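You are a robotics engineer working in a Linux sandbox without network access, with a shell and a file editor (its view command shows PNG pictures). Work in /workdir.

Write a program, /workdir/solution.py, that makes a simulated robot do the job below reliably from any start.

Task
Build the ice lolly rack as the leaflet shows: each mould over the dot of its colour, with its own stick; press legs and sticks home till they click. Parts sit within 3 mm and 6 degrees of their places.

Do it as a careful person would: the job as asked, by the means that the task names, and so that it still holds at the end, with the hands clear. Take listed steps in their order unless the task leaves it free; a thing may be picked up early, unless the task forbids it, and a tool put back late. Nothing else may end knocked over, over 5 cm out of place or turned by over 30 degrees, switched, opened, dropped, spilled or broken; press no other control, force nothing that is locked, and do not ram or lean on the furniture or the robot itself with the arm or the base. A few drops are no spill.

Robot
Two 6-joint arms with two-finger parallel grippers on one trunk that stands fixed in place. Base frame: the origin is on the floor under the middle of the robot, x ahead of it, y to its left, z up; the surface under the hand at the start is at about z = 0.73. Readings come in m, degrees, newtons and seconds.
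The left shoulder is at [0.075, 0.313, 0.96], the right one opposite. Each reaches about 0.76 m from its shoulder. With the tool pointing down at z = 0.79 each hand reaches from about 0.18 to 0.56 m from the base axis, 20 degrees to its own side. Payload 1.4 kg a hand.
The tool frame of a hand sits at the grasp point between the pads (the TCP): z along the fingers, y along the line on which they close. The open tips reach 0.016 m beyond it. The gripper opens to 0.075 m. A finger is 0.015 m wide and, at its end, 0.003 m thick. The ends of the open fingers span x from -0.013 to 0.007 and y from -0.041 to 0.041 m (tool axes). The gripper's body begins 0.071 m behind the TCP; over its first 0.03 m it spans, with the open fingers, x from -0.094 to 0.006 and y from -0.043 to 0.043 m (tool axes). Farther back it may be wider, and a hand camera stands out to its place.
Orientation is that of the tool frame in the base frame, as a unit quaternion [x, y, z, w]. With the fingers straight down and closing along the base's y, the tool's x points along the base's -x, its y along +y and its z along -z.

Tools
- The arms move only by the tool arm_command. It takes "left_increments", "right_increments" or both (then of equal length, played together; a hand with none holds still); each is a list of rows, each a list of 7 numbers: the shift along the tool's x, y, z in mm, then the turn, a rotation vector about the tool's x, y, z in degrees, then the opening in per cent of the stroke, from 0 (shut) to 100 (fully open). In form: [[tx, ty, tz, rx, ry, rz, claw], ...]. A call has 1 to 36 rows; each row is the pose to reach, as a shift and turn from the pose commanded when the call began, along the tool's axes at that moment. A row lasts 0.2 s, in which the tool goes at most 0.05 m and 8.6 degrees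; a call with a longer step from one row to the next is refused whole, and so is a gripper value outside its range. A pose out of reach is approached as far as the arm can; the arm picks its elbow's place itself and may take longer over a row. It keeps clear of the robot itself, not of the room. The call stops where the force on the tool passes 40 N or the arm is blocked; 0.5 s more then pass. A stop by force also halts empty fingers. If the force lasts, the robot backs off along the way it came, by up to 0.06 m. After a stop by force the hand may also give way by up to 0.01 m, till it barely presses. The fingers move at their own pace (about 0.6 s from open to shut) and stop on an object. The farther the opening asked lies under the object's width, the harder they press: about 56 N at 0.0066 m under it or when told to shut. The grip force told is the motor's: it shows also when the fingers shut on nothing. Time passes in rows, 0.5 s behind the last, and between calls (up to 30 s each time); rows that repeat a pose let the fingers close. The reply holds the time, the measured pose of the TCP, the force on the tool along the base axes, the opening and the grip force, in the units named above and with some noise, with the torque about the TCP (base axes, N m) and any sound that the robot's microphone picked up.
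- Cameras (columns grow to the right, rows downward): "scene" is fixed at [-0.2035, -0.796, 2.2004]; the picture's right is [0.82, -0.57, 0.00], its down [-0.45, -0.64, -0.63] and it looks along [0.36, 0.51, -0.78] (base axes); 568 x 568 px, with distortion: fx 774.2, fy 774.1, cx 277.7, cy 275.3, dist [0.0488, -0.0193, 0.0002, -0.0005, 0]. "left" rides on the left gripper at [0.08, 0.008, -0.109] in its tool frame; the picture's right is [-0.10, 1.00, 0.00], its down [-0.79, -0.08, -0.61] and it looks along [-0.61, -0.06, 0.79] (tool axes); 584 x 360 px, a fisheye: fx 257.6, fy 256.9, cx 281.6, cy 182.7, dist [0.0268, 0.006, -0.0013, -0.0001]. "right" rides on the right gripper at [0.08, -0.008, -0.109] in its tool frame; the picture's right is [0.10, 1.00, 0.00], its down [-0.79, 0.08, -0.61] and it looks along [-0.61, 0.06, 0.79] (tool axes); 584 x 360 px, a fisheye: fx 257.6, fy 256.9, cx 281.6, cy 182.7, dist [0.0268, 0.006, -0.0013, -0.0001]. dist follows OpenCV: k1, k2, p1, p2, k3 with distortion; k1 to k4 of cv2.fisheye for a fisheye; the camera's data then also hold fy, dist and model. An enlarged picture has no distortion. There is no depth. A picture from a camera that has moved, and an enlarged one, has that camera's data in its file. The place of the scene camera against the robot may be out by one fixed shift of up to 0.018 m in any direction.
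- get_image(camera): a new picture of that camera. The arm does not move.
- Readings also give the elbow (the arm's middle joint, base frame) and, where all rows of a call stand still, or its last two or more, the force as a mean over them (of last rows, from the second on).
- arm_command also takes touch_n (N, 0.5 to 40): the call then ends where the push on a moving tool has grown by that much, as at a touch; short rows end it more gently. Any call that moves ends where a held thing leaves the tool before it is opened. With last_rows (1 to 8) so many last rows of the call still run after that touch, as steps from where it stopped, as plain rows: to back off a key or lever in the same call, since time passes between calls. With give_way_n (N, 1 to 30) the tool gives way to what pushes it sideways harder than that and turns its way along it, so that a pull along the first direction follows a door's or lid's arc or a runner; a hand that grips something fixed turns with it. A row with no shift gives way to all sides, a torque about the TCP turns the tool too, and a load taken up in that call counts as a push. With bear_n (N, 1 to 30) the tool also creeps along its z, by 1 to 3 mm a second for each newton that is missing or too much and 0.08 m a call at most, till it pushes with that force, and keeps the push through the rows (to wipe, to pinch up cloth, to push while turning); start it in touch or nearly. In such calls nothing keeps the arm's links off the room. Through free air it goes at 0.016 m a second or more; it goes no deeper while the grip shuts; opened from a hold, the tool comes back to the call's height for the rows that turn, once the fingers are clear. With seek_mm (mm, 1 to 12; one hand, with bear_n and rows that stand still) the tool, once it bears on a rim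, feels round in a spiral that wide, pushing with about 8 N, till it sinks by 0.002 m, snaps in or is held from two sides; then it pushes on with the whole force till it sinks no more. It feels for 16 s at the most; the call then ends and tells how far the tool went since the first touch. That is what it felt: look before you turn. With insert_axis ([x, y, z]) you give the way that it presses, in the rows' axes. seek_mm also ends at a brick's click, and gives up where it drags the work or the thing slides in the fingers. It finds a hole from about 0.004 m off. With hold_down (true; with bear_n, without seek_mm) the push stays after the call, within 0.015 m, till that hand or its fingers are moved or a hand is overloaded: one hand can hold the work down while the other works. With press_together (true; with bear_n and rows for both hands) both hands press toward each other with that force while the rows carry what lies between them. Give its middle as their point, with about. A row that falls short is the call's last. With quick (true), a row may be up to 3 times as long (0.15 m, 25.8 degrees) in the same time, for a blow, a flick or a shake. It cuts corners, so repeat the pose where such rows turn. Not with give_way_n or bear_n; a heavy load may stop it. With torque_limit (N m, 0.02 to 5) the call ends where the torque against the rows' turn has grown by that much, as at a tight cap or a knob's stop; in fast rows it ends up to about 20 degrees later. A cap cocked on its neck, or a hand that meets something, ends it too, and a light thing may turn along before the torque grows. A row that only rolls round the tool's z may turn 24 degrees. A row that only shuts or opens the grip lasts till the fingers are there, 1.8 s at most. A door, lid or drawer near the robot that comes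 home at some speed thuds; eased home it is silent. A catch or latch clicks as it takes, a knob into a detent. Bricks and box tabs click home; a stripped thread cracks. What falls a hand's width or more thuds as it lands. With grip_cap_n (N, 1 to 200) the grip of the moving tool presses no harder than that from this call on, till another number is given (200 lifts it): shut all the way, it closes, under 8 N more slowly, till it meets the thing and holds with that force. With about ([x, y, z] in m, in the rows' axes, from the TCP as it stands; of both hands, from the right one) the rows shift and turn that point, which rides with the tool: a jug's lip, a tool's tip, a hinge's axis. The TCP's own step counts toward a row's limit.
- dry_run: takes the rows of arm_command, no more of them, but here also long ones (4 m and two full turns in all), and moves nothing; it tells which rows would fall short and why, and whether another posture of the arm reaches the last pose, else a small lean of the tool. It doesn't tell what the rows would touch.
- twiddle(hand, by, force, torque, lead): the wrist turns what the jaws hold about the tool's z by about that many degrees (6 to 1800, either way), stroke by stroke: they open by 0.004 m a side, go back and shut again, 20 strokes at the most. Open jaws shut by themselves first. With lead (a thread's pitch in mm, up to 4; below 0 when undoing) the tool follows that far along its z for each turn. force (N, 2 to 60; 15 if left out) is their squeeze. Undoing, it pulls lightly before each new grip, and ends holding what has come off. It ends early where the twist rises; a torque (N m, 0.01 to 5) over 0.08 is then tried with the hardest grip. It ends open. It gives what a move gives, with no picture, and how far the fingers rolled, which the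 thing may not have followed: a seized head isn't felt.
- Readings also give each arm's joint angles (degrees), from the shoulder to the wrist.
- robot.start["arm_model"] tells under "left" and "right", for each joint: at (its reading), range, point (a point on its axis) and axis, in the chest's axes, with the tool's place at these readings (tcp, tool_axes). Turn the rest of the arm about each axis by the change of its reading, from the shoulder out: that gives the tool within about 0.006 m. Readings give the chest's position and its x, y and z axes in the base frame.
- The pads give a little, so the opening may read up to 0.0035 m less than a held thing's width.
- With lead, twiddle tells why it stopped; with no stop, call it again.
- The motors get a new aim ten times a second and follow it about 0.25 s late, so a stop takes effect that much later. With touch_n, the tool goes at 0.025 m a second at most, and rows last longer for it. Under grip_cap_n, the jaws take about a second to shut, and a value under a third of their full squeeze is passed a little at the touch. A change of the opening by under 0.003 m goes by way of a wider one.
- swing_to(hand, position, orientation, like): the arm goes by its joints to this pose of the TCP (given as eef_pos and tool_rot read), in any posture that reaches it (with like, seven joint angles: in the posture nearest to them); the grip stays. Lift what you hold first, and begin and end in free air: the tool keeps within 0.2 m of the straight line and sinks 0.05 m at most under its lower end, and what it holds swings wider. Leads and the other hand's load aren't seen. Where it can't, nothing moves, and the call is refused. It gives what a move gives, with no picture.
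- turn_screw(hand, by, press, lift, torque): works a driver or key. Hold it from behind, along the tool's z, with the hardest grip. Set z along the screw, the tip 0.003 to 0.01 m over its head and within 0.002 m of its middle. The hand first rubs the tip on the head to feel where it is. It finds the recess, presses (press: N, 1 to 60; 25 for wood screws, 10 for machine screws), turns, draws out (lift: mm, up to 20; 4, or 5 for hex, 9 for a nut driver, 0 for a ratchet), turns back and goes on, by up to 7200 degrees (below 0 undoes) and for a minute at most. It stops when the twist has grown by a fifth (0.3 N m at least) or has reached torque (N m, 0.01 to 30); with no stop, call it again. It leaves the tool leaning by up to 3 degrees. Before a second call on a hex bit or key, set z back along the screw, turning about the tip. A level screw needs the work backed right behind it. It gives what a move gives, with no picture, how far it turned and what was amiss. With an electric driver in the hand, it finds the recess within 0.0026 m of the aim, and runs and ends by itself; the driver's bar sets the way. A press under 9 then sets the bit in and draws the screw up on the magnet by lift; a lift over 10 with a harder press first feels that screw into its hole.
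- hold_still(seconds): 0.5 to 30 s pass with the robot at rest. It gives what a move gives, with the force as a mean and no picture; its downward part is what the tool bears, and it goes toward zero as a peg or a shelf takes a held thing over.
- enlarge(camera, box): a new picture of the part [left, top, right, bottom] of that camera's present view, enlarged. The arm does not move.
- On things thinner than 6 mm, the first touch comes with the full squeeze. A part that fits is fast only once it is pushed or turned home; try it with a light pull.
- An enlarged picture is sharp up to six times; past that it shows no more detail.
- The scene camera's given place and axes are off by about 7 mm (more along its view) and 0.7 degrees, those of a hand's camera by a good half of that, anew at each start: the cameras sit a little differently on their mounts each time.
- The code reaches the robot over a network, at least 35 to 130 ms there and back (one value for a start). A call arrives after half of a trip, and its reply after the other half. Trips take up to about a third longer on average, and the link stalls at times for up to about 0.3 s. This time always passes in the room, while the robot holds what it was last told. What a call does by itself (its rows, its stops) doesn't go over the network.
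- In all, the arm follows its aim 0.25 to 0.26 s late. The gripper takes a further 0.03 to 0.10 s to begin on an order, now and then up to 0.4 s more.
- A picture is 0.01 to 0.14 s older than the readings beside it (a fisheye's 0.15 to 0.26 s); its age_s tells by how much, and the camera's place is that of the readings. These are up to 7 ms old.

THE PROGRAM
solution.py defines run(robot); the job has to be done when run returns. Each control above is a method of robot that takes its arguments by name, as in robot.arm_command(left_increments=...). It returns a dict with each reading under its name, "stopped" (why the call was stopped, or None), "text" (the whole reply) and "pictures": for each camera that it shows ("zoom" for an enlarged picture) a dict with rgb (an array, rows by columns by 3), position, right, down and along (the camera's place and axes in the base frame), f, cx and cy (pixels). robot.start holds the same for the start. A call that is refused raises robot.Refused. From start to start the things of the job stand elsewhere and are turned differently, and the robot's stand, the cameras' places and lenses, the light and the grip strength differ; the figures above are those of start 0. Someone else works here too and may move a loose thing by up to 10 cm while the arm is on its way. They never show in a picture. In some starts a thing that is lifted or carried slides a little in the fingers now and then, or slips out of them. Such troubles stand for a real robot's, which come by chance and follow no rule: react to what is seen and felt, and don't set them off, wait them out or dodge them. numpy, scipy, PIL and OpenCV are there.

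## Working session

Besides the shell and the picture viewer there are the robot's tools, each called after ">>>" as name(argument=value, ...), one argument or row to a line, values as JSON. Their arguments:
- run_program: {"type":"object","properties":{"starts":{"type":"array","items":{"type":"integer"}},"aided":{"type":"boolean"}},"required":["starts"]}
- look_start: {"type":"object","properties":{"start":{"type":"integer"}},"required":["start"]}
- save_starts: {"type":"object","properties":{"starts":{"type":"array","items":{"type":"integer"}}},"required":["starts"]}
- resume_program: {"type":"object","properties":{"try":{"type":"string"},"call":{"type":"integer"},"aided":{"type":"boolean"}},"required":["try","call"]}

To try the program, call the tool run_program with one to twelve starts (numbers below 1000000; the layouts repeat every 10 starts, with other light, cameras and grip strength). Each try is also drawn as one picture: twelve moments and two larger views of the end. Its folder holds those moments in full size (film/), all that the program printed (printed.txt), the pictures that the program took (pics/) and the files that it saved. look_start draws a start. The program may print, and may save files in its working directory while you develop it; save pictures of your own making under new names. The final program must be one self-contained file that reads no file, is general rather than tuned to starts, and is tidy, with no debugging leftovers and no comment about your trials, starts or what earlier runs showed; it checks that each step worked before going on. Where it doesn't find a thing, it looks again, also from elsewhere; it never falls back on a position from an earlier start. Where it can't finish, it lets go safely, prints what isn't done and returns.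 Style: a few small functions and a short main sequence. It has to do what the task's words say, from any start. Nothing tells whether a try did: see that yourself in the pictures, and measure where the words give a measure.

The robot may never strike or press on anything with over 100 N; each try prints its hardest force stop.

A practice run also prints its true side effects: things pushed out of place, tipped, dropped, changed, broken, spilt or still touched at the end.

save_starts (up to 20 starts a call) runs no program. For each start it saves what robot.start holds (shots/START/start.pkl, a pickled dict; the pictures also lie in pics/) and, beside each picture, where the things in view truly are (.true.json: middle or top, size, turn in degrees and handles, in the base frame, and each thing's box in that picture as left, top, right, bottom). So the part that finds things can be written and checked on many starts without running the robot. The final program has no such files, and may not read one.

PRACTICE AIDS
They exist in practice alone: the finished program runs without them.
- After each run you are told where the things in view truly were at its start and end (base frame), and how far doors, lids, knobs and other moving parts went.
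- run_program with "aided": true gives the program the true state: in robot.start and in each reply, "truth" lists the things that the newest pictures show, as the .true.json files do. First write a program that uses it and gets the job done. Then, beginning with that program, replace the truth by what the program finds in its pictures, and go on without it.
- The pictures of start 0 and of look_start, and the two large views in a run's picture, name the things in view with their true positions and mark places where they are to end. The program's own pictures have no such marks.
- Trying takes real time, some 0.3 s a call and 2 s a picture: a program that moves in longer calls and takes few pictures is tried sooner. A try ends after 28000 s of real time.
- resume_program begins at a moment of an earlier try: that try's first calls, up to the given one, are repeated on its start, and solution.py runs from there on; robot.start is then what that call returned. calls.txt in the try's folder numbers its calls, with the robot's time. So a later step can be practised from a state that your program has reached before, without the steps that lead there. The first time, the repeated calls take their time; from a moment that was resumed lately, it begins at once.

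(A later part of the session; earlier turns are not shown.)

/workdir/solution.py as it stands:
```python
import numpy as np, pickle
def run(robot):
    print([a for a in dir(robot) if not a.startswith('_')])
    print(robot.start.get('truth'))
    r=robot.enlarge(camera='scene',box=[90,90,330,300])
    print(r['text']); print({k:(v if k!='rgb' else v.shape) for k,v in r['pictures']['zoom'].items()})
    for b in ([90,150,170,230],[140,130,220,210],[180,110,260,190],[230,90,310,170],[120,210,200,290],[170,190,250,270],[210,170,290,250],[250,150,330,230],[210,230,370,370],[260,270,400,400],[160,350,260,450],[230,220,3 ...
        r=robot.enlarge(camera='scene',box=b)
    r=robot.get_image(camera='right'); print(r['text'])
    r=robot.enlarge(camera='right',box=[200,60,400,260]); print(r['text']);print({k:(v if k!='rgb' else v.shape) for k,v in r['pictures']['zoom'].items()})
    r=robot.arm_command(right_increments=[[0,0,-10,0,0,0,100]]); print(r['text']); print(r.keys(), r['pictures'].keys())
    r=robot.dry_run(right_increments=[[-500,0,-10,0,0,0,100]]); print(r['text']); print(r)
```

>>> run_program(
  starts=[1],
  aided=true,
)

```text
start 1: the program ran to its end; ended at 2 s after 17 calls; force stops 0; side effects: none; picture: runs/003_start1/film.png
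truly, at the start (base frame, m): drip pan middle [0.404, -0.433, 0.752], turned -110.0 degrees; rack plate middle [0.38, -0.06, 0.756], turned -90.0 degrees; lolly mould middle [0.337, 0.254, 0.781], turned -26.0 degrees; lolly mould middle [0.521, 0.132, 0.781], turned -67.0 degrees; lolly mould middle [0.701, 0.274, 0.77], turned -3.0 degrees; lolly mould middle [0.392, 0.361, 0.781], turned -41.0 degrees; lolly mould middle [0.714, 0.323, 0.743], turned -33.0 degrees; lolly mould middle [0.537, 0.35, 0.781], turned 156.0 degrees; rack leg middle [0.425, 0.275, 0.791], turned -90.0 degrees; rack leg middle [0.425, 0.195, 0.791], turned -90.0 degrees; lolly stick middle [0.615, -0.033, 0.758], turned 176.0 degrees; lolly stick middle [0.683, -0.466, 0.742], turned -172.0 degrees; lolly stick middle [0.603, -0.118, 0.758], turned -98.0 degrees; lolly stick middle [0.473, -0.253, 0.758], turned -164.0 degrees; lolly stick middle [0.678, -0.656, 0.747], turned 146.0 degrees; lolly stick middle [0.568, -0.255, 0.758], turned 158.0 degrees
truly, at the end (base frame, m): drip pan middle [0.404, -0.433, 0.752], turned -110.0 degrees; rack plate middle [0.38, -0.06, 0.756], turned -90.0 degrees; lolly mould middle [0.337, 0.254, 0.781], turned -26.0 degrees; lolly mould middle [0.521, 0.132, 0.781], turned -67.0 degrees; lolly mould middle [0.701, 0.274, 0.77], turned -3.0 degrees; lolly mould middle [0.392, 0.361, 0.781], turned -41.0 degrees; lolly mould middle [0.714, 0.323, 0.743], turned -33.0 degrees; lolly mould middle [0.537, 0.35, 0.781], turned 156.0 degrees; rack leg middle [0.425, 0.275, 0.791], turned -90.0 degrees; rack leg middle [0.425, 0.195, 0.791], turned -90.0 degrees; lolly stick middle [0.615, -0.033, 0.758], turned 176.0 degrees; lolly stick middle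 [0.683, -0.466, 0.742], turned -172.0 degrees; lolly stick middle [0.603, -0.118, 0.758], turned -98.0 degrees; lolly stick middle [0.473, -0.253, 0.758], turned -164.0 degrees; lolly stick middle [0.678, -0.656, 0.747], turned 146.0 degrees; lolly stick middle [0.568, -0.255, 0.758], turned 158.0 degrees
', 'right hand would fall short': 'row 1 (row 1: joint 4 at its end (1 is at the shoulder); short by 0.41 m and 0.0 degrees; no clear posture reaches the last pose from here)', 'truth': [{'name': 'drip pan', 'centre': [0.404, -0.433, 0.752], 'size': [0.24, 0.056, 0.023], 'yaw': -110.0, 'tilt': 0, 'foot_top_z': [0.741, 0.764]}, {'name': 'rack plate', 'centre': [0.38, -0.06, 0.756], 'size': [0.298, 0.056, 0.006], 'yaw': -90.0, 'tilt': 0, 'foot_top_z': [0.753, 0.759]}, {'name': 'lolly mould', 'centre': [0.337, 0.254, 0.781], 'size': [0.03, 0.048, 0.08], 'yaw': -26.0, 'tilt': 0, 'foot_top_z': [0.741, 0.821]}, {'name': 'lolly mould', 'centre': [0.521, 0.132, 0.781], 'size': [0.03, 0.048, 0.08], 'yaw': -67.0, 'tilt': 0, 'foot_top_z': [0.741, 0.821]}, {'name': 'lolly mould', 'centre': [0.701, 0.274, 0.77], 'size': [0.03, 0.048, 0.08], 'yaw': -3.0, 'tilt': 0, 'foot_top_z': [0.73, 0.81]}, {'name': 'lolly mould', 'centre': [0.392, 0.361, 0.781], 'size': [0.03, 0.048, 0.08], 'yaw': -41.0, 'tilt': 0, 'foot_top_z': [0.741, 0.821]}, {'name': 'lolly mould', 'centre': [0.714, 0.323, 0.743], 'size': [0.03, 0.048, 0.08], 'yaw': -33.0, 'tilt': 85, 'foot_top_z': [0.724, 0.761]}, {'name': 'lolly mould', 'centre': [0.537, 0.35, 0.781], 'size': [0.03, 0.048, 0.08], 'yaw': 156.0, 'tilt': 0, 'foot_top_z': [0.741, 0.821]}, {'name': 'rack leg', 'centre': [0.425, 0.275, 0.791], 'size': [0.008, 0.056, 0.096], 'yaw': -90.0, 'tilt': 0, 'foot_top_z': [0.743, 0.839]}, {'name': 'rack leg', 'centre': [0.425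, 0.195, 0.791], 'size': [0.008, 0.056, 0.096], 'yaw': -90.0, 'tilt': 0, 'foot_top_z': [0.743, 0.839]}, {'name': 'lolly stick', 'centre': [0.615, -0.033, 0.758], 'size': [0.028, 0.046, 0.096], 'yaw': 176.0, 'tilt': 104, 'foot_top_z': [0.732, 0.783]}, {'name': 'lolly stick', 'centre': [0.683, -0.466, 0.742], 'size': [0.028, 0.046, 0.096], 'yaw': -172.0, 'tilt': 80, 'foot_top_z': [0.72, 0.764]}, {'name': 'lolly stick', 'centre': [0.603, -0.118, 0.758], 'size': [0.028, 0.046, 0.096], 'yaw': -98.0, 'tilt': 104, 'foot_top_z': [0.732, 0.783]}, {'name': 'lolly stick', 'centre': [0.473, -0.253, 0.758], 'size': [0.028, 0.046, 0.096], 'yaw': -164.0, 'tilt': 104, 'foot_top_z': [0.732, 0.783]}, {'name': 'lolly stick', 'centre': [0.678, -0.656, 0.747], 'size': [0.028, 0.046, 0.096], 'yaw': 146.0, 'tilt': 104, 'foot_top_z': [0.721, 0.772]}, {'name': 'lolly stick', 'centre': [0.568, -0.255, 0.758], 'size': [0.028, 0.046, 0.096], 'yaw': 158.0, 'tilt': 104, 'foot_top_z': [0.732, 0.783]}], 'pictures': {}}
```

```bash
cd /workdir; ls -R runs/003_start1; cat runs/003_start1/calls.txt; cut -c1-900 runs/003_start1/printed.txt | grep -v "^left_\|^right_\|^chest\|^truth"
```

```text
runs/003_start1:
calls.txt
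film
film.png
pics
printed.txt
solution.py

runs/003_start1/film:
00_0s.png
01_0s.png
02_0s.png
03_0s.png
04_0s.png
05_0s.png
06_2s.png
07_2s.png
08_2s.png
09_2s.png
10_2s.png
11_2s.png

runs/003_start1/pics:
000_left.json
000_left.png
000_right.json
000_right.png
000_scene.json
000_scene.png
001_zoom.json
001_zoom.png
002_zoom.json
002_zoom.png
003_zoom.json
003_zoom.png
004_zoom.json
004_zoom.png
005_zoom.json
005_zoom.png
006_zoom.json
006_zoom.png
007_zoom.json
007_zoom.png
008_zoom.json
008_zoom.png
009_zoom.json
009_zoom.png
010_zoom.json
010_zoom.png
011_zoom.json
011_zoom.png
012_zoom.json
012_zoom.png
013_zoom.json
013_zoom.png
014_right.json
014_right.png
015_zoom.json
015_zoom.png
1 0.1 s enlarge
2 0.1 s enlarge
3 0.2 s enlarge
4 0.2 s enlarge
5 0.3 s enlarge
6 0.4 s enlarge
7 0.5 s enlarge
8 0.5 s enlarge
9 0.6 s enlarge
10 0.6 s enlarge
11 0.7 s enlarge
12 0.8 s enlarge
13 0.8 s enlarge
14 0.9 s get_image
15 0.9 s enlarge
16 1.7 s arm_command
17 1.8 s dry_run
['Refused', 'start']
[{'name': 'drip pan', 'centre': [0.404, -0.433, 0.752], 'size': [0.24, 0.056, 0.023], 'yaw': -110.0, 'tilt': 0, 'foot_top_z': [0.741, 0.764]}, {'name': 'rack plate', 'centre': [0.38, -0.06, 0.756], 'size': [0.298, 0.056, 0.006], 'yaw': -90.0, 'tilt': 0, 'foot_top_z': [0.753, 0.759]}, {'name': 'lolly mould', 'centre': [0.337, 0.254, 0.781], 'size': [0.03, 0.048, 0.08], 'yaw': -26.0, 'tilt': 0, 'foot_top_z': [0.741, 0.821]}, {'name': 'lolly mould', 'centre': [0.521, 0.132, 0.781], 'size': [0.03, 0.048, 0.08], 'yaw': -67.0, 'tilt': 0, 'foot_top_z': [0.741, 0.821]}, {'name': 'lolly mould', 'centre': [0.701, 0.274, 0.77], 'size': [0.03, 0.048, 0.08], 'yaw': -3.0, 'tilt': 0, 'foot_top_z': [0.73, 0.81]}, {'name': 'lolly mould', 'centre': [0.392, 0.361, 0.781], 'size': [0.03, 0.048, 0.08],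 'yaw': -41.0, 'tilt': 0, 'foot_top_z': [0.741, 0.821]}, {'name': 'lolly mould', 'centre': [0.714, 0.323, 0.
2.38 times; it has an f, cx and cy of its own
{'position': array([0.0836, 0.3639, 1.7678]), 'right': array([-0.6669, -0.7452,  0.    ]), 'down': array([-0.637,  0.57 , -0.519]), 'along': array([ 0.3867, -0.3461, -0.8548]), 'f': 1336.3, 'cx': 443.7, 'cy': 473.7, 'age_s': 0.118, 'rgb': (568, 568, 3)}
taken
2.56 times; it has an f, cx and cy of its own
{'position': array([ 0.2705, -0.1897,  1.0697]), 'right': array([-0.095 ,  0.9955,  0.0036]), 'down': array([0.7896, 0.0731, 0.6092]), 'along': array([ 0.6061,  0.0607, -0.7931]), 'f': 659.8, 'cx': 232.6, 'cy': 364.8, 'age_s': 0.209, 'rgb': (584, 584, 3)}
t: 1.7
right joints allow a turn about the tool's z of: [100.0, -140.0]
dict_keys(['stopped', 'text', 't', 'left_eef_pos', 'left_tool_rot', 'left_force', 'left_torque', 'left_opening', 'left_grip_force', 'left_joint angles', 'left_elbow', 'right_eef_pos', 'right_tool_rot', 'right_force', 'right_torque', 'right_opening', 'right_grip_force', 'right_joint angles', 'right_elbow', "right joints allow a turn about the tool's z of", 'chest position', 'chest axes', 'truth', 'pictures']) dict_keys([])
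right hand would fall short: row 1 (row 1: joint 4 at its end (1 is at the shoulder); short by 0.41 m and 0.0 degrees; no clear posture reaches the last pose from here)
{'stopped': None, 'text': 'right hand would fall short: row 1 (row 1: joint 4 at its end (1 is at the shoulder); short by 0.41 m and 0.0 degrees; no clear posture reaches the last pose from here)', 'right hand would fall short': 'row 1 (row 1: joint 4 at its end (1 is at the shoulder); short by 0.41 m and 0.0 degrees; no clear posture reaches the last pose from here)', 'truth': [{'name': 'drip pan', 'centre': [0.404, -0.433, 0.752], 'size': [0.24, 0.056, 0.023], 'yaw': -110.0, 'tilt': 0, 'foot_top_z': [0.741, 0.764]}, {'name': 'rack plate', 'centre': [0.38, -0.06, 0.756], 'size': [0.298, 0.056, 0.006], 'yaw': -90.0, 'tilt': 0, 'foot_top_z': [0.753, 0.759]}, {'name': 'lolly mould', 'centre': [0.337, 0.254, 0.781], 'size': [0.03, 0.048, 0.08], 'yaw': -26.0, 'tilt': 0, 'foot_top_z': [0.741, 0.821]}, {'name': 'lolly mould', 'centre': [0.521, 0.132, 0.781], 'size': [0.03, 0.048, 0.08], 'yaw':
```

```bash
cd /workdir; cat > mont.py <<'E'
import sys
from PIL import Image, ImageDraw
def mont(out, files, cols=3, scale=1.0):
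    ims=[Image.open(f).convert('RGB') for f in files]
    w=int(max(i.width for i in ims)*scale); h=int(max(i.height for i in ims)*scale)
    rows=(len(ims)+cols-1)//cols
    W=Image.new('RGB',(w*cols,h*rows))
    for k,(im,f) in enumerate(zip(ims,files)):
        im=im.resize((int(im.width*scale),int(im.height*scale)),Image.LANCZOS)
        ImageDraw.Draw(im).text((3,3),f.split('/')[-1],fill=(255,0,0))
        W.paste(im,((k%cols)*w,(k//cols)*h))
    W.save(out)
if __name__=='__main__':
    mont(sys.argv[1],sys.argv[4:],int(sys.argv[2]),float(sys.argv[3]))
E
P=runs/003_start1/pics; python3 mont.py v/a.png 3 1 $P/00[1-9]_zoom.png;  python3 mont.py v/b.png 3 1 $P/01[0-5]_*.png
```

```text
(no output)
```

View /workdir/v/a.png

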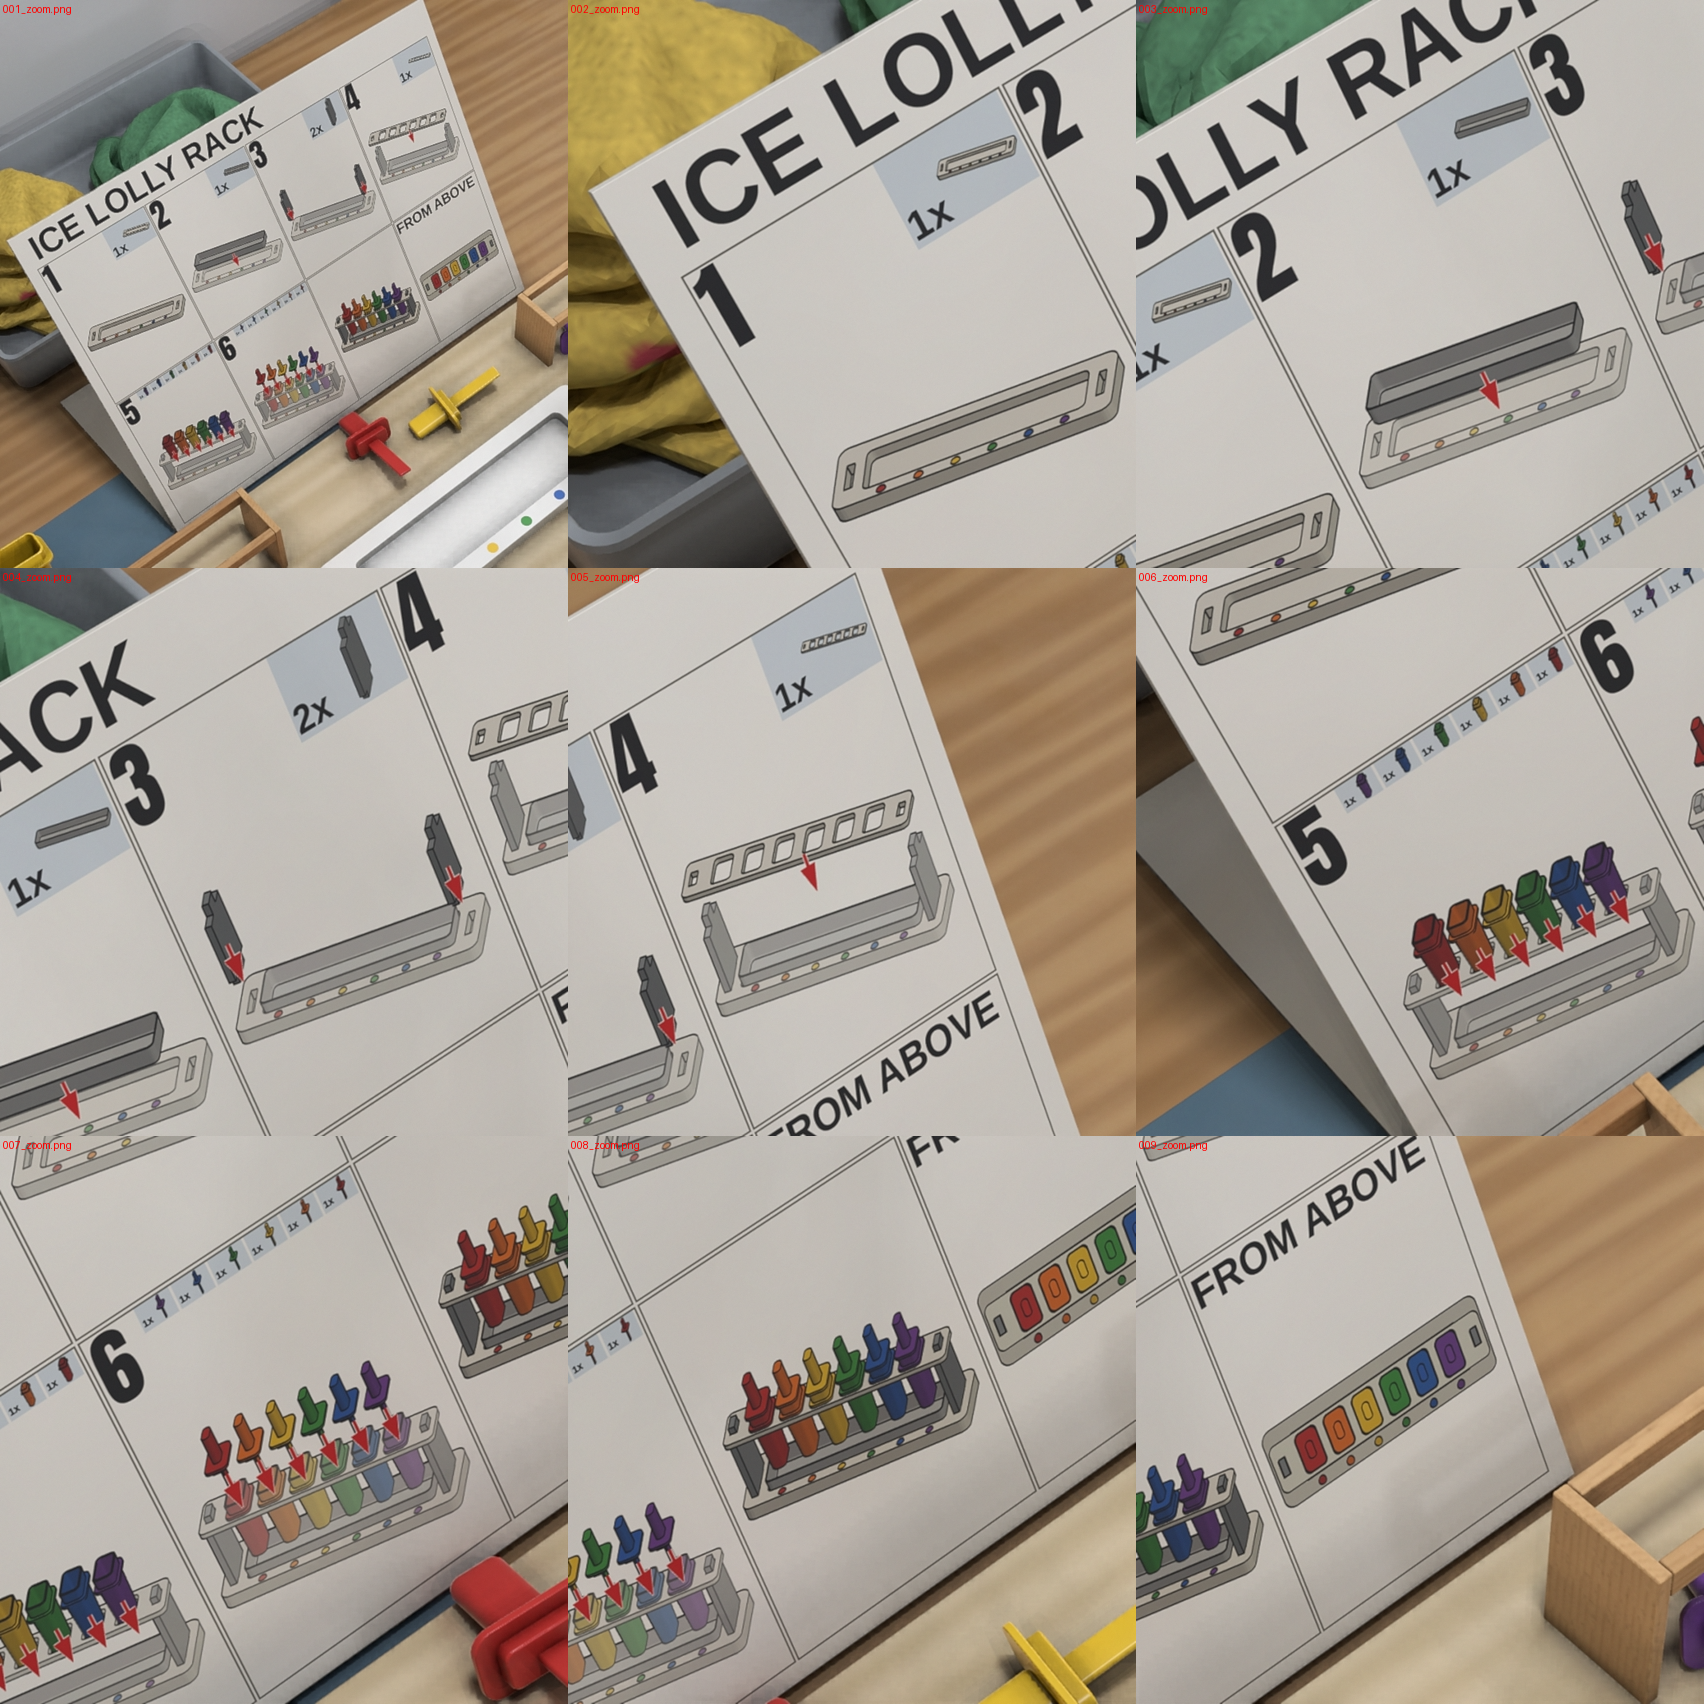

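View /workdir/v/b.png

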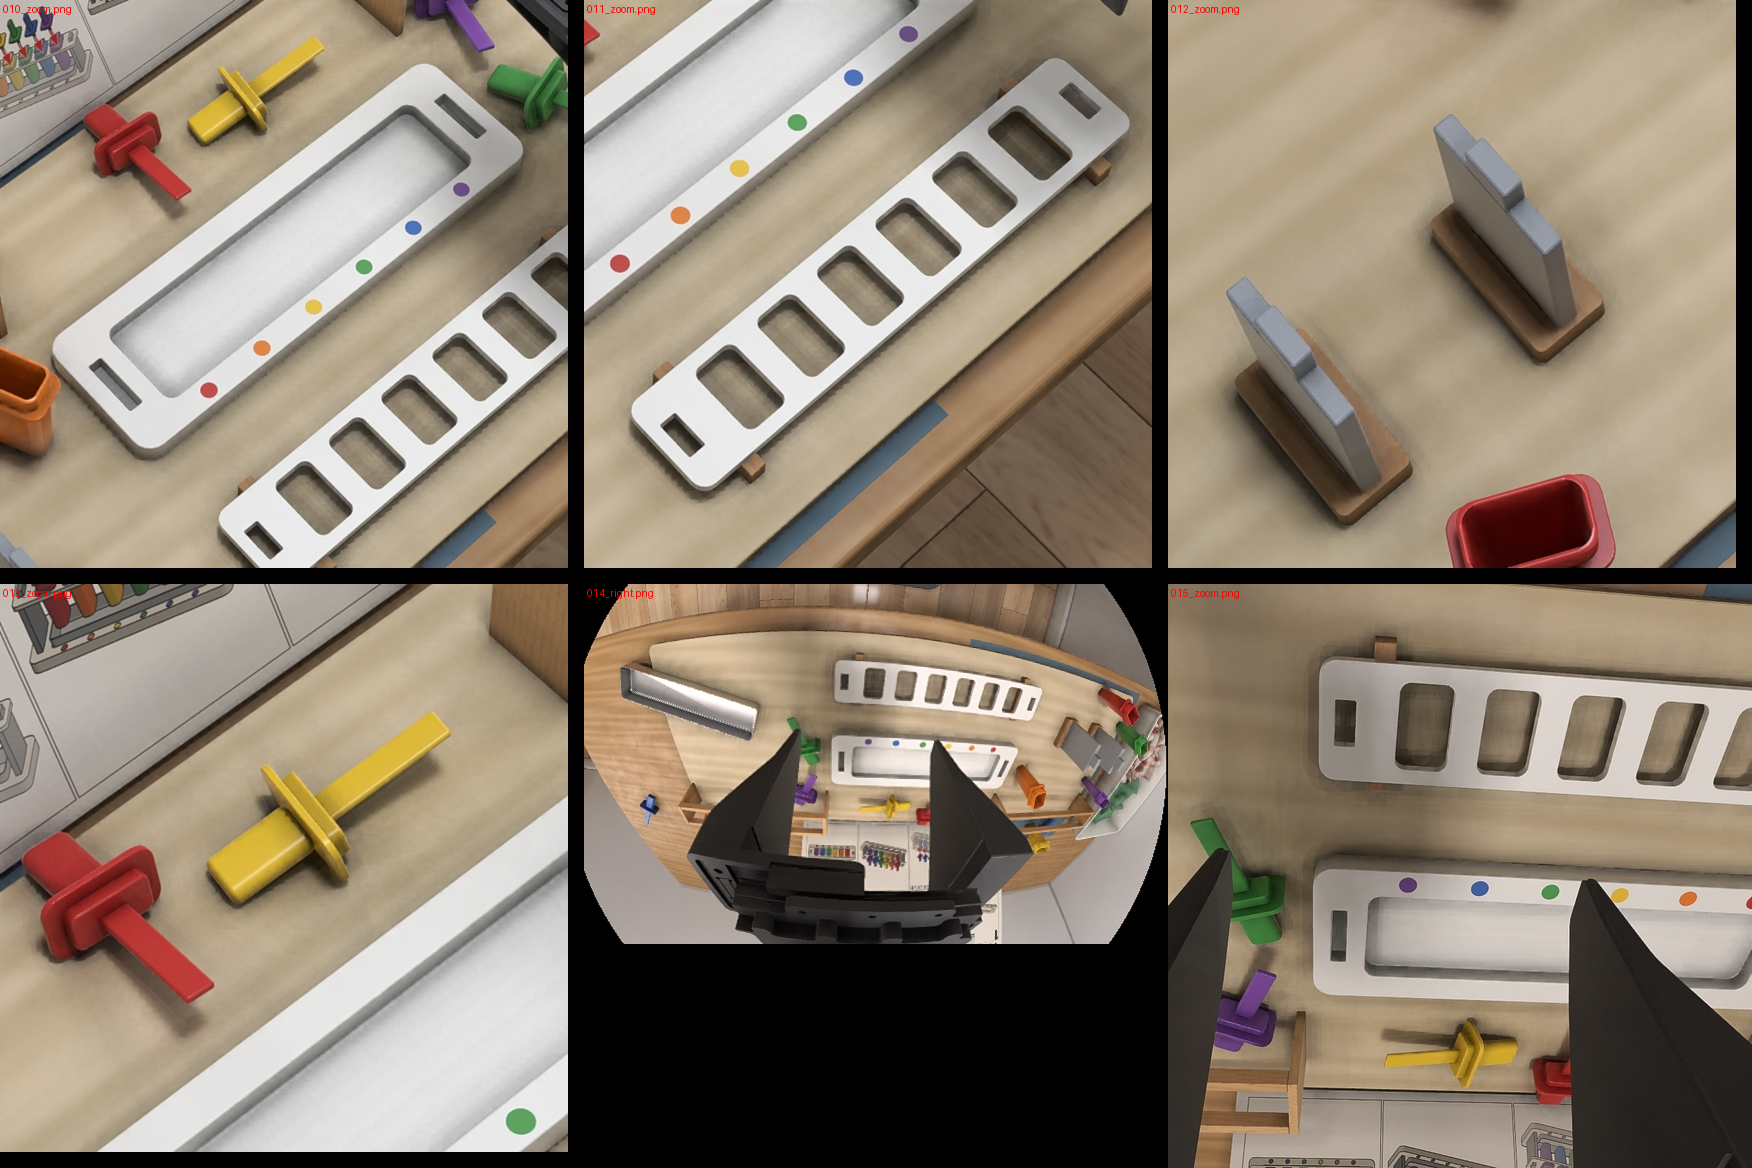

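```bash
cd /workdir; cat > t1.py <<'E'
import pickle, numpy as np
np.set_printoptions(precision=4,suppress=True,linewidth=150)
from scipy.spatial.transform import Rotation as Rot
for i in range(10):
    d=pickle.load(open(f'shots/{i}/start.pkl','rb'))
    for h in ('left','right'):
        m=d['arm_model'][h]; P=np.array(m['point']);A=np.array(m['axis']);at=np.array(m['at'])
        tcp=np.array(m['tcp']); R=np.array(m['tool_axes'])
        # go to home q
        home=np.array([0,0,0,90,90,90,0.])
        P=P.copy();A=A.copy();Rr=R.T.copy()
        for j in range(7):
            if j==2: continue
            r=Rot.from_rotvec(A[j]/np.linalg.norm(A[j])*np.radians(home[j]-at[j])).as_matrix()
            P[j+1:]=(P[j+1:]-P[j])@r.T+P[j]; A[j+1:]=A[j+1:]@r.T; tcp=r@(tcp-P[j])+P[j]; Rr=r@Rr
        if i<2: print(h,P,A,Rr,sep='\n')
        print(i,h,tcp,P[0], np.array(m['tcp'])+d['chest position']-d[h+'_eef_pos'])
        p=d['pictures'][h]; Rt=Rot.from_quat(d[h+'_tool_rot']).as_matrix()
        print('   cam',Rt.T@(p['position']-d[h+'_eef_pos']),Rt.T@p['along'],Rt.T@p['right'],p['f'],p['cx'],p['cy'],p['dist'])
E
python3 t1.py
```

```text
left
[[ 0.06    0.3    -0.0409]
 [ 0.08    0.2999  0.    ]
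 [ 0.08    0.2999  0.    ]
 [ 0.08    0.3     0.264 ]
 [ 0.325   0.2999  0.324 ]
 [ 0.3645  0.3     0.25  ]
 [ 0.325   0.3     0.2147]]
[[ 0.      0.     -1.    ]
 [ 0.      1.      0.    ]
 [ 0.      0.      0.    ]
 [ 0.      1.     -0.    ]
 [ 0.      1.      0.    ]
 [ 1.     -0.0001 -0.    ]
 [ 0.0001  0.      1.    ]]
[[-1.      0.     -0.0001]
 [ 0.0001  1.     -0.    ]
 [ 0.0001 -0.     -1.    ]]
0 left [0.281  0.3001 0.0837] [ 0.06    0.3    -0.0409] [-0.0003 -0.0001 -0.0002]
   cam [ 0.0805  0.0086 -0.1091] [-0.6093 -0.0603  0.7906] [-0.0968  0.9952  0.0013] 257.6 281.6 182.7 [ 0.0268  0.006  -0.0013 -0.0001]
right
[[ 0.06   -0.3    -0.0409]
 [ 0.08   -0.2999  0.    ]
 [ 0.08   -0.2999  0.    ]
 [ 0.08   -0.2999  0.264 ]
 [ 0.325  -0.3     0.3241]
 [ 0.3645 -0.3     0.2501]
 [ 0.325  -0.3     0.2148]]
[[ 0.      0.      1.    ]
 [-0.0001  1.      0.    ]
 [ 0.      0.      0.    ]
 [-0.0001  1.     -0.    ]
 [-0.0001  1.     -0.    ]
 [-1.     -0.0001 -0.0002]
 [ 0.0001 -0.0001 -1.    ]]
[[-1.     -0.0002  0.0001]
 [-0.0002  1.     -0.0001]
 [-0.0001 -0.0001 -1.    ]]
0 right [ 0.281  -0.3     0.0837] [ 0.06   -0.3    -0.0409] [-0.0001  0.0001 -0.0002]
   cam [ 0.0804 -0.0075 -0.11  ] [-0.6086  0.0601  0.7912] [ 0.0973  0.9952 -0.0008] 257.6 281.6 182.7 [ 0.0268  0.006  -0.0013 -0.0001]
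left
[[ 0.06    0.3    -0.0409]
 [ 0.08    0.2999 -0.    ]
 [ 0.08    0.2999 -0.    ]
 [ 0.08    0.3     0.264 ]
 [ 0.325   0.3     0.324 ]
 [ 0.3645  0.3     0.25  ]
 [ 0.325   0.3     0.2148]]
[[ 0.      0.     -1.    ]
 [ 0.0001  1.      0.    ]
 [ 0.      0.      0.    ]
 [ 0.0001  1.      0.    ]
 [ 0.0001  1.     -0.    ]
 [ 1.     -0.      0.0001]
 [ 0.      0.      1.    ]]
[[-1.      0.0001 -0.    ]
 [ 0.0001  1.     -0.    ]
 [-0.     -0.     -1.    ]]
1 left [0.281  0.3    0.0837] [ 0.06    0.3    -0.0409] [-0.0001  0.0004 -0.0001]
   cam [ 0.0801  0.0074 -0.1092] [-0.6101 -0.061   0.7899] [-0.0995  0.995  -0.0001] 257.6 281.6 182.7 [ 0.0268  0.006  -0.0013 -0.0001]
right
[[ 0.06   -0.3    -0.0409]
 [ 0.08   -0.2999 -0.    ]
 [ 0.08   -0.2999 -0.    ]
 [ 0.08   -0.2999  0.264 ]
 [ 0.325  -0.2999  0.324 ]
 [ 0.3645 -0.3     0.2499]
 [ 0.325  -0.3     0.2147]]
[[ 0.      0.      1.    ]
 [-0.      1.      0.    ]
 [ 0.      0.      0.    ]
 [-0.      1.      0.    ]
 [-0.      1.      0.    ]
 [-1.     -0.      0.0002]
 [-0.0001  0.0001 -1.    ]]
[[-1.     -0.0001 -0.0001]
 [-0.0001  1.      0.0001]
 [ 0.0001  0.0001 -1.    ]]
1 right [ 0.281  -0.2999  0.0837] [ 0.06   -0.3    -0.0409] [0.0004 0.0003 0.0001]
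   cam [ 0.0801 -0.0082 -0.1103] [-0.6108  0.0588  0.7896] [0.097  0.9953 0.0011] 257.6 281.6 182.7 [ 0.0268  0.006  -0.0013 -0.0001]
2 left [0.281  0.3    0.0837] [ 0.06    0.3    -0.0409] [-0.0001  0.0002 -0.0003]
   cam [ 0.0811  0.0086 -0.1088] [-0.6115 -0.0588  0.7891] [-0.0969  0.9954 -0.0008] 257.6 281.6 182.7 [ 0.0268  0.006  -0.0013 -0.0001]
2 right [ 0.281  -0.3001  0.0837] [ 0.06   -0.3    -0.0409] [ 0.      0.0004 -0.    ]
   cam [ 0.0806 -0.0074 -0.1103] [-0.61    0.0607  0.79  ] [ 0.098   0.9952 -0.0008] 257.6 281.6 182.7 [ 0.0268  0.006  -0.0013 -0.0001]
3 left [0.281  0.3001 0.0836] [ 0.06    0.3    -0.0409] [-0.0001  0.0001  0.0002]
   cam [ 0.0797  0.0086 -0.1095] [-0.6089 -0.0587  0.7911] [-0.0971  0.9953 -0.0009] 257.6 281.6 182.7 [ 0.0268  0.006  -0.0013 -0.0001]
3 right [ 0.281  -0.3     0.0837] [ 0.06   -0.3    -0.0409] [ 0.     -0.0001  0.0002]
   cam [ 0.0798 -0.0075 -0.1104] [-0.6098  0.0602  0.7902] [ 0.0973  0.9953 -0.0008] 257.6 281.6 182.7 [ 0.0268  0.006  -0.0013 -0.0001]
4 left [0.2811 0.3    0.0837] [ 0.06    0.3    -0.0409] [-0.0002  0.0001 -0.0001]
   cam [ 0.0799  0.0088 -0.1095] [-0.6086 -0.0589  0.7913] [-0.0979  0.9952 -0.0011] 257.6 281.6 182.7 [ 0.0268  0.006  -0.0013 -0.0001]
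4 right [ 0.2809 -0.3     0.0836] [ 0.06   -0.3    -0.0409] [-0.0001  0.     -0.0002]
   cam [ 0.0799 -0.0076 -0.1102] [-0.6071  0.0612  0.7922] [ 0.0983  0.9951 -0.0016] 257.6 281.6 182.7 [ 0.0268  0.006  -0.0013 -0.0001]
5 left [0.281  0.3    0.0837] [ 0.06    0.3    -0.0409] [0.     0.0001 0.0001]
   cam [ 0.081   0.0079 -0.1092] [-0.6087 -0.0593  0.7912] [-0.0971  0.9953 -0.0002] 257.6 281.6 182.7 [ 0.0268  0.006  -0.0013 -0.0001]
5 right [ 0.281  -0.3     0.0837] [ 0.06   -0.3    -0.0409] [0.     0.0002 0.    ]
   cam [ 0.0806 -0.0078 -0.11  ] [-0.6087  0.0603  0.791 ] [0.0993 0.9951 0.0006] 257.6 281.6 182.7 [ 0.0268  0.006  -0.0013 -0.0001]
6 left [0.281  0.3    0.0837] [ 0.06    0.3    -0.0409] [ 0.      0.0001 -0.0003]
   cam [ 0.079   0.0074 -0.109 ] [-0.6099 -0.0584  0.7904] [-0.0979  0.9951 -0.0019] 257.6 281.6 182.7 [ 0.0268  0.006  -0.0013 -0.0001]
6 right [ 0.281  -0.3     0.0837] [ 0.06   -0.3    -0.0409] [ 0.      0.0001 -0.0001]
   cam [ 0.0795 -0.0079 -0.11  ] [-0.6114  0.0593  0.7891] [ 0.0964  0.9953 -0.0002] 257.6 281.6 182.7 [ 0.0268  0.006  -0.0013 -0.0001]
7 left [0.281  0.2999 0.0837] [ 0.06    0.3    -0.0409] [-0.0001 -0.0002 -0.0001]
   cam [ 0.0811  0.0079 -0.109 ] [-0.6098 -0.0604  0.7903] [-0.0978  0.9952  0.0005] 257.6 281.6 182.7 [ 0.0268  0.006  -0.0013 -0.0001]
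7 right [ 0.281  -0.3     0.0837] [ 0.06   -0.3    -0.0409] [ 0.0001 -0.0001 -0.0003]
   cam [ 0.0804 -0.0079 -0.1099] [-0.6094  0.0594  0.7907] [0.0973 0.9952 0.0003] 257.6 281.6 182.7 [ 0.0268  0.006  -0.0013 -0.0001]
8 left [0.281  0.2999 0.0837] [ 0.06    0.3    -0.0409] [-0.0003  0.0001 -0.0001]
   cam [ 0.0809  0.0084 -0.1091] [-0.6101 -0.0609  0.79  ] [-0.0972  0.9953  0.0017] 257.6 281.6 182.7 [ 0.0268  0.006  -0.0013 -0.0001]
8 right [ 0.281  -0.3     0.0837] [ 0.06   -0.3    -0.0409] [ 0.      0.     -0.0001]
   cam [ 0.0803 -0.0078 -0.1097] [-0.6098  0.0586  0.7904] [0.0969 0.9952 0.0011] 257.6 281.6 182.7 [ 0.0268  0.006  -0.0013 -0.0001]
9 left [0.2811 0.3    0.0837] [ 0.06    0.3    -0.0409] [ 0.      0.0001 -0.    ]
   cam [ 0.0797  0.0088 -0.1091] [-0.6096 -0.0594  0.7905] [-0.0968  0.9953 -0.0001] 257.6 281.6 182.7 [ 0.0268  0.006  -0.0013 -0.0001]
9 right [ 0.281  -0.3     0.0838] [ 0.06   -0.3    -0.0409] [0.     0.0002 0.    ]
   cam [ 0.0794 -0.0075 -0.1102] [-0.6087  0.0605  0.791 ] [0.0989 0.995  0.0001] 257.6 281.6 182.7 [ 0.0268  0.006  -0.0013 -0.0001]
```

View /workdir/runs/003_start1/film.png

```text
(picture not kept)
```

```bash
mkdir -p /workdir/src; cd /workdir; cat > src/a_geom.py <<'E'
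import cv2
import numpy as np
from scipy.spatial.transform import Rotation

# ---------------------------------------------------------------- poses

X, Y, Z = np.eye(3)


def unit(v):
    return v / np.maximum(np.linalg.norm(v, axis=-1, keepdims=True), 1e-12)


def pose(shift=(0, 0, 0), turn=(0, 0, 0)):
    """A 4x4 pose from a shift and a rotation (a matrix, or a rotation vector in degrees)."""
    T = np.eye(4)
    turn = np.asarray(turn, float)
    T[:3, :3] = turn if turn.ndim == 2 else cv2.Rodrigues(np.radians(turn))[0]
    T[:3, 3] = shift
    return T


def inv(T):
    return np.linalg.inv(T)


def carry(T, points):
    """The points moved by the pose T, or by each of a stack of poses."""
    points = np.asarray(points, float)
    if T.ndim == 2:
        return points @ T[:3, :3].T + T[:3, 3]
    return points @ np.swapaxes(T[..., :3, :3], -1, -2) + T[..., None, :3, 3]


def turn_of(T):
    """The rotation vector of a pose, in degrees."""
    return Rotation.from_matrix(T[..., :3, :3]).as_rotvec(degrees=True)


def shifted(T, by):
    """The pose T shifted along the room's axes."""
    T = T.copy()
    T[..., :3, 3] += by
    return T


def gap(A, B):
    """Distance and angle between two poses."""
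    D = inv(A) @ B
    return np.linalg.norm(D[:3, 3]), np.linalg.norm(turn_of(D))


def between(A, B, share):
    D = inv(A) @ B
    return A @ pose(D[:3, 3] * share, turn_of(D) * share)


def spin(axis, degrees):
    """Poses that turn about the x, y or z axis (0, 1, 2)."""
    a = np.radians(np.asarray(degrees, float))
    T = np.broadcast_to(np.eye(4), a.shape + (4, 4)).copy()
    i, j = (axis + 1) % 3, (axis + 2) % 3
    T[..., i, i] = T[..., j, j] = np.cos(a)
    T[..., j, i] = np.sin(a)
    T[..., i, j] = -np.sin(a)
    return T


# ---------------------------------------------------------------- the arms

SIDE = {"left": 1, "right": -1}
SHOULDER = {hand: np.array([0.06, 0.3 * side, 0.96]) for hand, side in SIDE.items()}
JOINT_MIN = np.array([-148, -88, 2, -88, -88, -118.0])
JOINT_MAX = np.array([148, 118, 175, 88, 88, 118.0])
UPPER_ARM, FOREARM, WRIST = 0.264, np.array([0.245, 0, 0.06]), 0.074
WRIST_TO_TCP = np.array([0.044, 0, 0.1663])
POINTING_DOWN = np.diag([-1.0, 1, -1, 1])


def joints_of(hand, reply):
    """The six joint angles, with the same signs for both arms."""
    a, s = reply[hand + "_joint angles"], -SIDE[hand]
    return np.array([s * a[0], a[1], a[3], a[4], s * (a[5] - 90), s * a[6]])


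def link_frames(hand, q):
    """The frames of the six joints and of the tool."""
    q = np.asarray(q, float)
    f1 = pose(SHOULDER[hand]) @ spin(2, q[..., 0])
    f2 = f1 @ pose((0.02, 0, 0)) @ spin(1, q[..., 1])
    f3 = f2 @ pose((0, 0, UPPER_ARM)) @ spin(1, q[..., 2] - 90)
    f4 = f3 @ pose(FOREARM) @ spin(1, q[..., 3] - 90)
    f5 = f4 @ pose((0, 0, -WRIST)) @ spin(0, -q[..., 4])
    f6 = f5 @ POINTING_DOWN @ spin(2, q[..., 5])
    return f1, f2, f3, f4, f5, f6, f6 @ pose(WRIST_TO_TCP)


def forward(hand, q):
    return link_frames(hand, q)[-1]


def inverse(hand, T):
    """The joint angles for tool poses, and the degrees they keep from their ends (under 0: no reach)."""
    w = T[..., :3, 3] - T[..., :3, :3] @ WRIST_TO_TCP - SHOULDER[hand]
    q1 = np.degrees(np.arctan2(w[..., 1], w[..., 0]))
    M = spin(2, -q1) @ T
    q5 = -np.degrees(np.arcsin(np.clip(M[..., 1, 2], -1, 1)))
    pitch = np.arctan2(-M[..., 0, 2], -M[..., 2, 2])
    N = POINTING_DOWN @ spin(0, q5) @ spin(1, -np.degrees(pitch)) @ M
    q6 = np.degrees(np.arctan2(N[..., 1, 0], N[..., 0, 0]))
    r = np.hypot(w[..., 0], w[..., 1]) - 0.02 + WRIST * np.sin(pitch)
    h = w[..., 2] + WRIST * np.cos(pitch)
    fore = np.linalg.norm(FOREARM)
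    c = (r * r + h * h - UPPER_ARM ** 2 - fore ** 2) / (2 * UPPER_ARM * fore)
    bend = np.arccos(np.clip(c, -1, 1))
    q2 = np.degrees(np.arctan2(r, h) - np.arctan2(fore * np.sin(bend), UPPER_ARM + fore * np.cos(bend)))
    q3 = np.degrees(bend + np.arctan2(FOREARM[2], FOREARM[0]))
    q4 = (np.degrees(pitch) - q2 - q3) % 360 - 180
    q = np.stack([q1, q2, q3, q4, q5, q6], -1)
    room = np.minimum(q - JOINT_MIN, JOINT_MAX - q).min(-1)
    return q, np.where(c < 1, np.minimum(room, np.degrees(bend) - 10), -10 - 100 * (c - 1))


def tool_of(hand, reply):
    return pose(reply[hand + "_eef_pos"], Rotation.from_quat(reply[hand + "_tool_rot"]).as_matrix())
E
cat > src/b_view.py <<'E'


# ---------------------------------------------------------------- pictures

class View:
    """A picture with its lens and the pose of its camera."""

    def __init__(self, picture):
        self.rgb = picture["rgb"]
        self.size = np.array(self.rgb.shape[1::-1])
        self.f = np.array([picture["f"], picture.get("fy", picture["f"])])
        self.centre = np.array([picture["cx"], picture["cy"]])
        self.model, self.dist = picture.get("model"), picture.get("dist")
        u, _, vt = np.linalg.svd(np.array([picture[k] for k in ("right", "down", "along")]).T)
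        self.T = pose(picture["position"], u @ vt)

    def lens(self, p):
        """Pixels of points given in the camera's frame."""
        k = self.dist
        if self.model == "fisheye":
            r = np.maximum(np.hypot(p[..., 0], p[..., 1]), 1e-9)
            t = np.minimum(np.arctan2(r, p[..., 2]), 1.7)
            s = t * t
            xy = p[..., :2] * (t * (1 + s * (k[0] + s * (k[1] + s * (k[2] + s * k[3])))) / r)[..., None]
        else:
            xy = p[..., :2] / np.maximum(p[..., 2:], 1e-4)
            if self.model:
                s = np.minimum((xy * xy).sum(-1, keepdims=True), 3)
                mix = xy @ np.array([k[3], k[2]])
                xy = xy * (1 + s * (k[0] + s * (k[1] + s * k[4])) + 2 * mix[..., None]) + s * np.array([k[3], k[2]])
        return xy * self.f + self.centre

    def pixels(self, points):
        return self.lens(carry(inv(self.T), points))

    def rays(self, pixels):
        """Directions, in the room, of the rays through these pixels."""
        K = np.array([[self.f[0], 0, self.centre[0]], [0, self.f[1], self.centre[1]], [0, 0, 1]])
        pixels = np.asarray(pixels, float).reshape(-1, 1, 2)
        if self.model == "fisheye":
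            xy = cv2.fisheye.undistortPoints(pixels, K, np.array(self.dist))
        else:
            xy = cv2.undistortPoints(pixels, K, np.array(self.dist) if self.model else None)
        return unit(np.c_[xy[:, 0], np.ones(len(xy))]) @ self.T[:3, :3].T

    def on_level(self, pixels, z):
        d = self.rays(pixels)
        return self.T[:3, 3] + d * ((z - self.T[2, 3]) / np.minimum(d[:, 2], -1e-3))[:, None]

    def inside(self, pixels, border=2):
        return ((pixels >= border) & (pixels <= self.size - 1 - border)).all(-1)
E
cat > build.sh <<'E'
#!/bin/bash
# usage: build.sh main_file  -> solution.py
cd /workdir; cat src/[a-y]_*.py > lib.py; cat lib.py "$1" > solution.py; python3 -m py_compile solution.py
E
chmod +x build.sh; mkdir -p exp; cat > exp/e1.py <<'E'

import pickle, os, time
def run(robot):
    np.set_printoptions(precision=2,suppress=True,linewidth=170)
    print(os.getcwd(), os.cpu_count(), os.path.exists('/workdir/lib.py'))
    plate=[t for t in robot.start['truth'] if t['name']=='rack plate'][0]['centre']
    c=np.array([plate[0]+0.06,plate[1],0.755])
    rng=np.random.default_rng(1); log=[]
    def rep(tag,h,T,r):
        M=tool_of(h,r); q=joints_of(h,r)
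        print(tag,round(r['t'],1),'dp',(M-T)[:3,3]*1e3,'dq',q-inverse(h,T)[0],'q',q.round(0),'F',r[h+'_force'],r['stopped'] or '')
    def swing(h,T):
        r=robot.swing_to(hand=h,position=T[:3,3].tolist(),orientation=Rotation.from_matrix(T[:3,:3]).as_quat().tolist())
        return r
    for h in ('right','left'):
        n=0
        while n<22:
            T=pose(c+[rng.uniform(-.1,.06),rng.uniform(-.14,.14),rng.uniform(.13,.22)])@spin(0,rng.uniform(-30,30))@spin(1,rng.uniform(-35,15))@spin(2,rng.uniform(-100,100))@POINTING_DOWN
            q,m=inverse(h,T)
            cam=carry(T,[.08,0,-.109]); al=T[:3,:3]@[-.61,0,.79]
            if m<8 or unit(c-cam)@al<0.93 or carry(T,[[-.1,0,-.07]])[0,0]>c[0]+.15 or (c-cam)@T[:3,:3]@[-.79,0,-.61]>0: continue
            try: r=swing(h,T)
            except robot.Refused as e: print('refused',e); continue
            n+=1
            rep('swing',h,T,r)
            if n<3:
                print(r['text'])
                for k in range(3):
                    r=robot.hold_still(seconds=0.5); rep(' hold',h,T,r)
                for d in ([1,0,0],[1,0,0],[1,0,0],[1,0,0],[-1,0,0],[-1,0,0],[-1,0,0],[-1,0,0],[0,2,0],[0,2,0],[0,-2,0],[0,-2,0],[0,0,2],[0,0,2],[0,0,-2],[0,0,-2]):
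                    r=robot.arm_command(**{h+'_increments':[d+[0,0,0,100]]}); T=T@pose(np.array(d)/1e3); rep(' step%s'%d,h,T,r)
            r=robot.hold_still(seconds=0.5)
            a=robot.get_image(camera=h); b=robot.enlarge(camera=h,box=[130,0,430,240])
            log.append((h,T,r,a['pictures'][h],b['pictures']['zoom']))
        swing(h,pose([.25,.42*SIDE[h],1.0])@POINTING_DOWN)
    pickle.dump(log,open('log.pkl','wb'))
E
./build.sh exp/e1.py; python3 -c "
from lib import *
import pickle
for i in range(3):
  d=pickle.load(open(f'shots/{i}/start.pkl','rb'))
  for h in SIDE:
    q=joints_of(h,d);T=tool_of(h,d);print(gap(forward(h,q),T),inverse(h,T)[0]-q)
"
```

```text
(np.float64(0.0004449714912206217), np.float64(0.1027074924318707)) [-0.03197964  0.01032149 -0.05700537 -0.03851451 -0.05689556 -0.02760351]
(np.float64(0.00041394759608361076), np.float64(0.10155087834926176)) [-0.04370829 -0.037964   -0.03150871  0.05185281 -0.01025294  0.05574145]
(np.float64(0.0004510898727188364), np.float64(0.050125126835889135)) [-0.08999217  0.0098604  -0.04386478  0.06748245 -0.02976675 -0.11556706]
(np.float64(0.0004341278454853985), np.float64(0.1273603263091554)) [-0.08314346  0.02293493  0.03710422 -0.01233502 -0.03067752  0.03073326]
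(np.float64(0.00012265398575391387), np.float64(0.09890922913938613)) [-0.0052587   0.08469362 -0.10337801  0.11490793 -0.0170766   0.00935316]
(np.float64(0.00035444483317255995), np.float64(0.10974371921992242)) [-0.07014582 -0.03184161  0.08690377 -0.09182225 -0.02621553  0.02992675]
```

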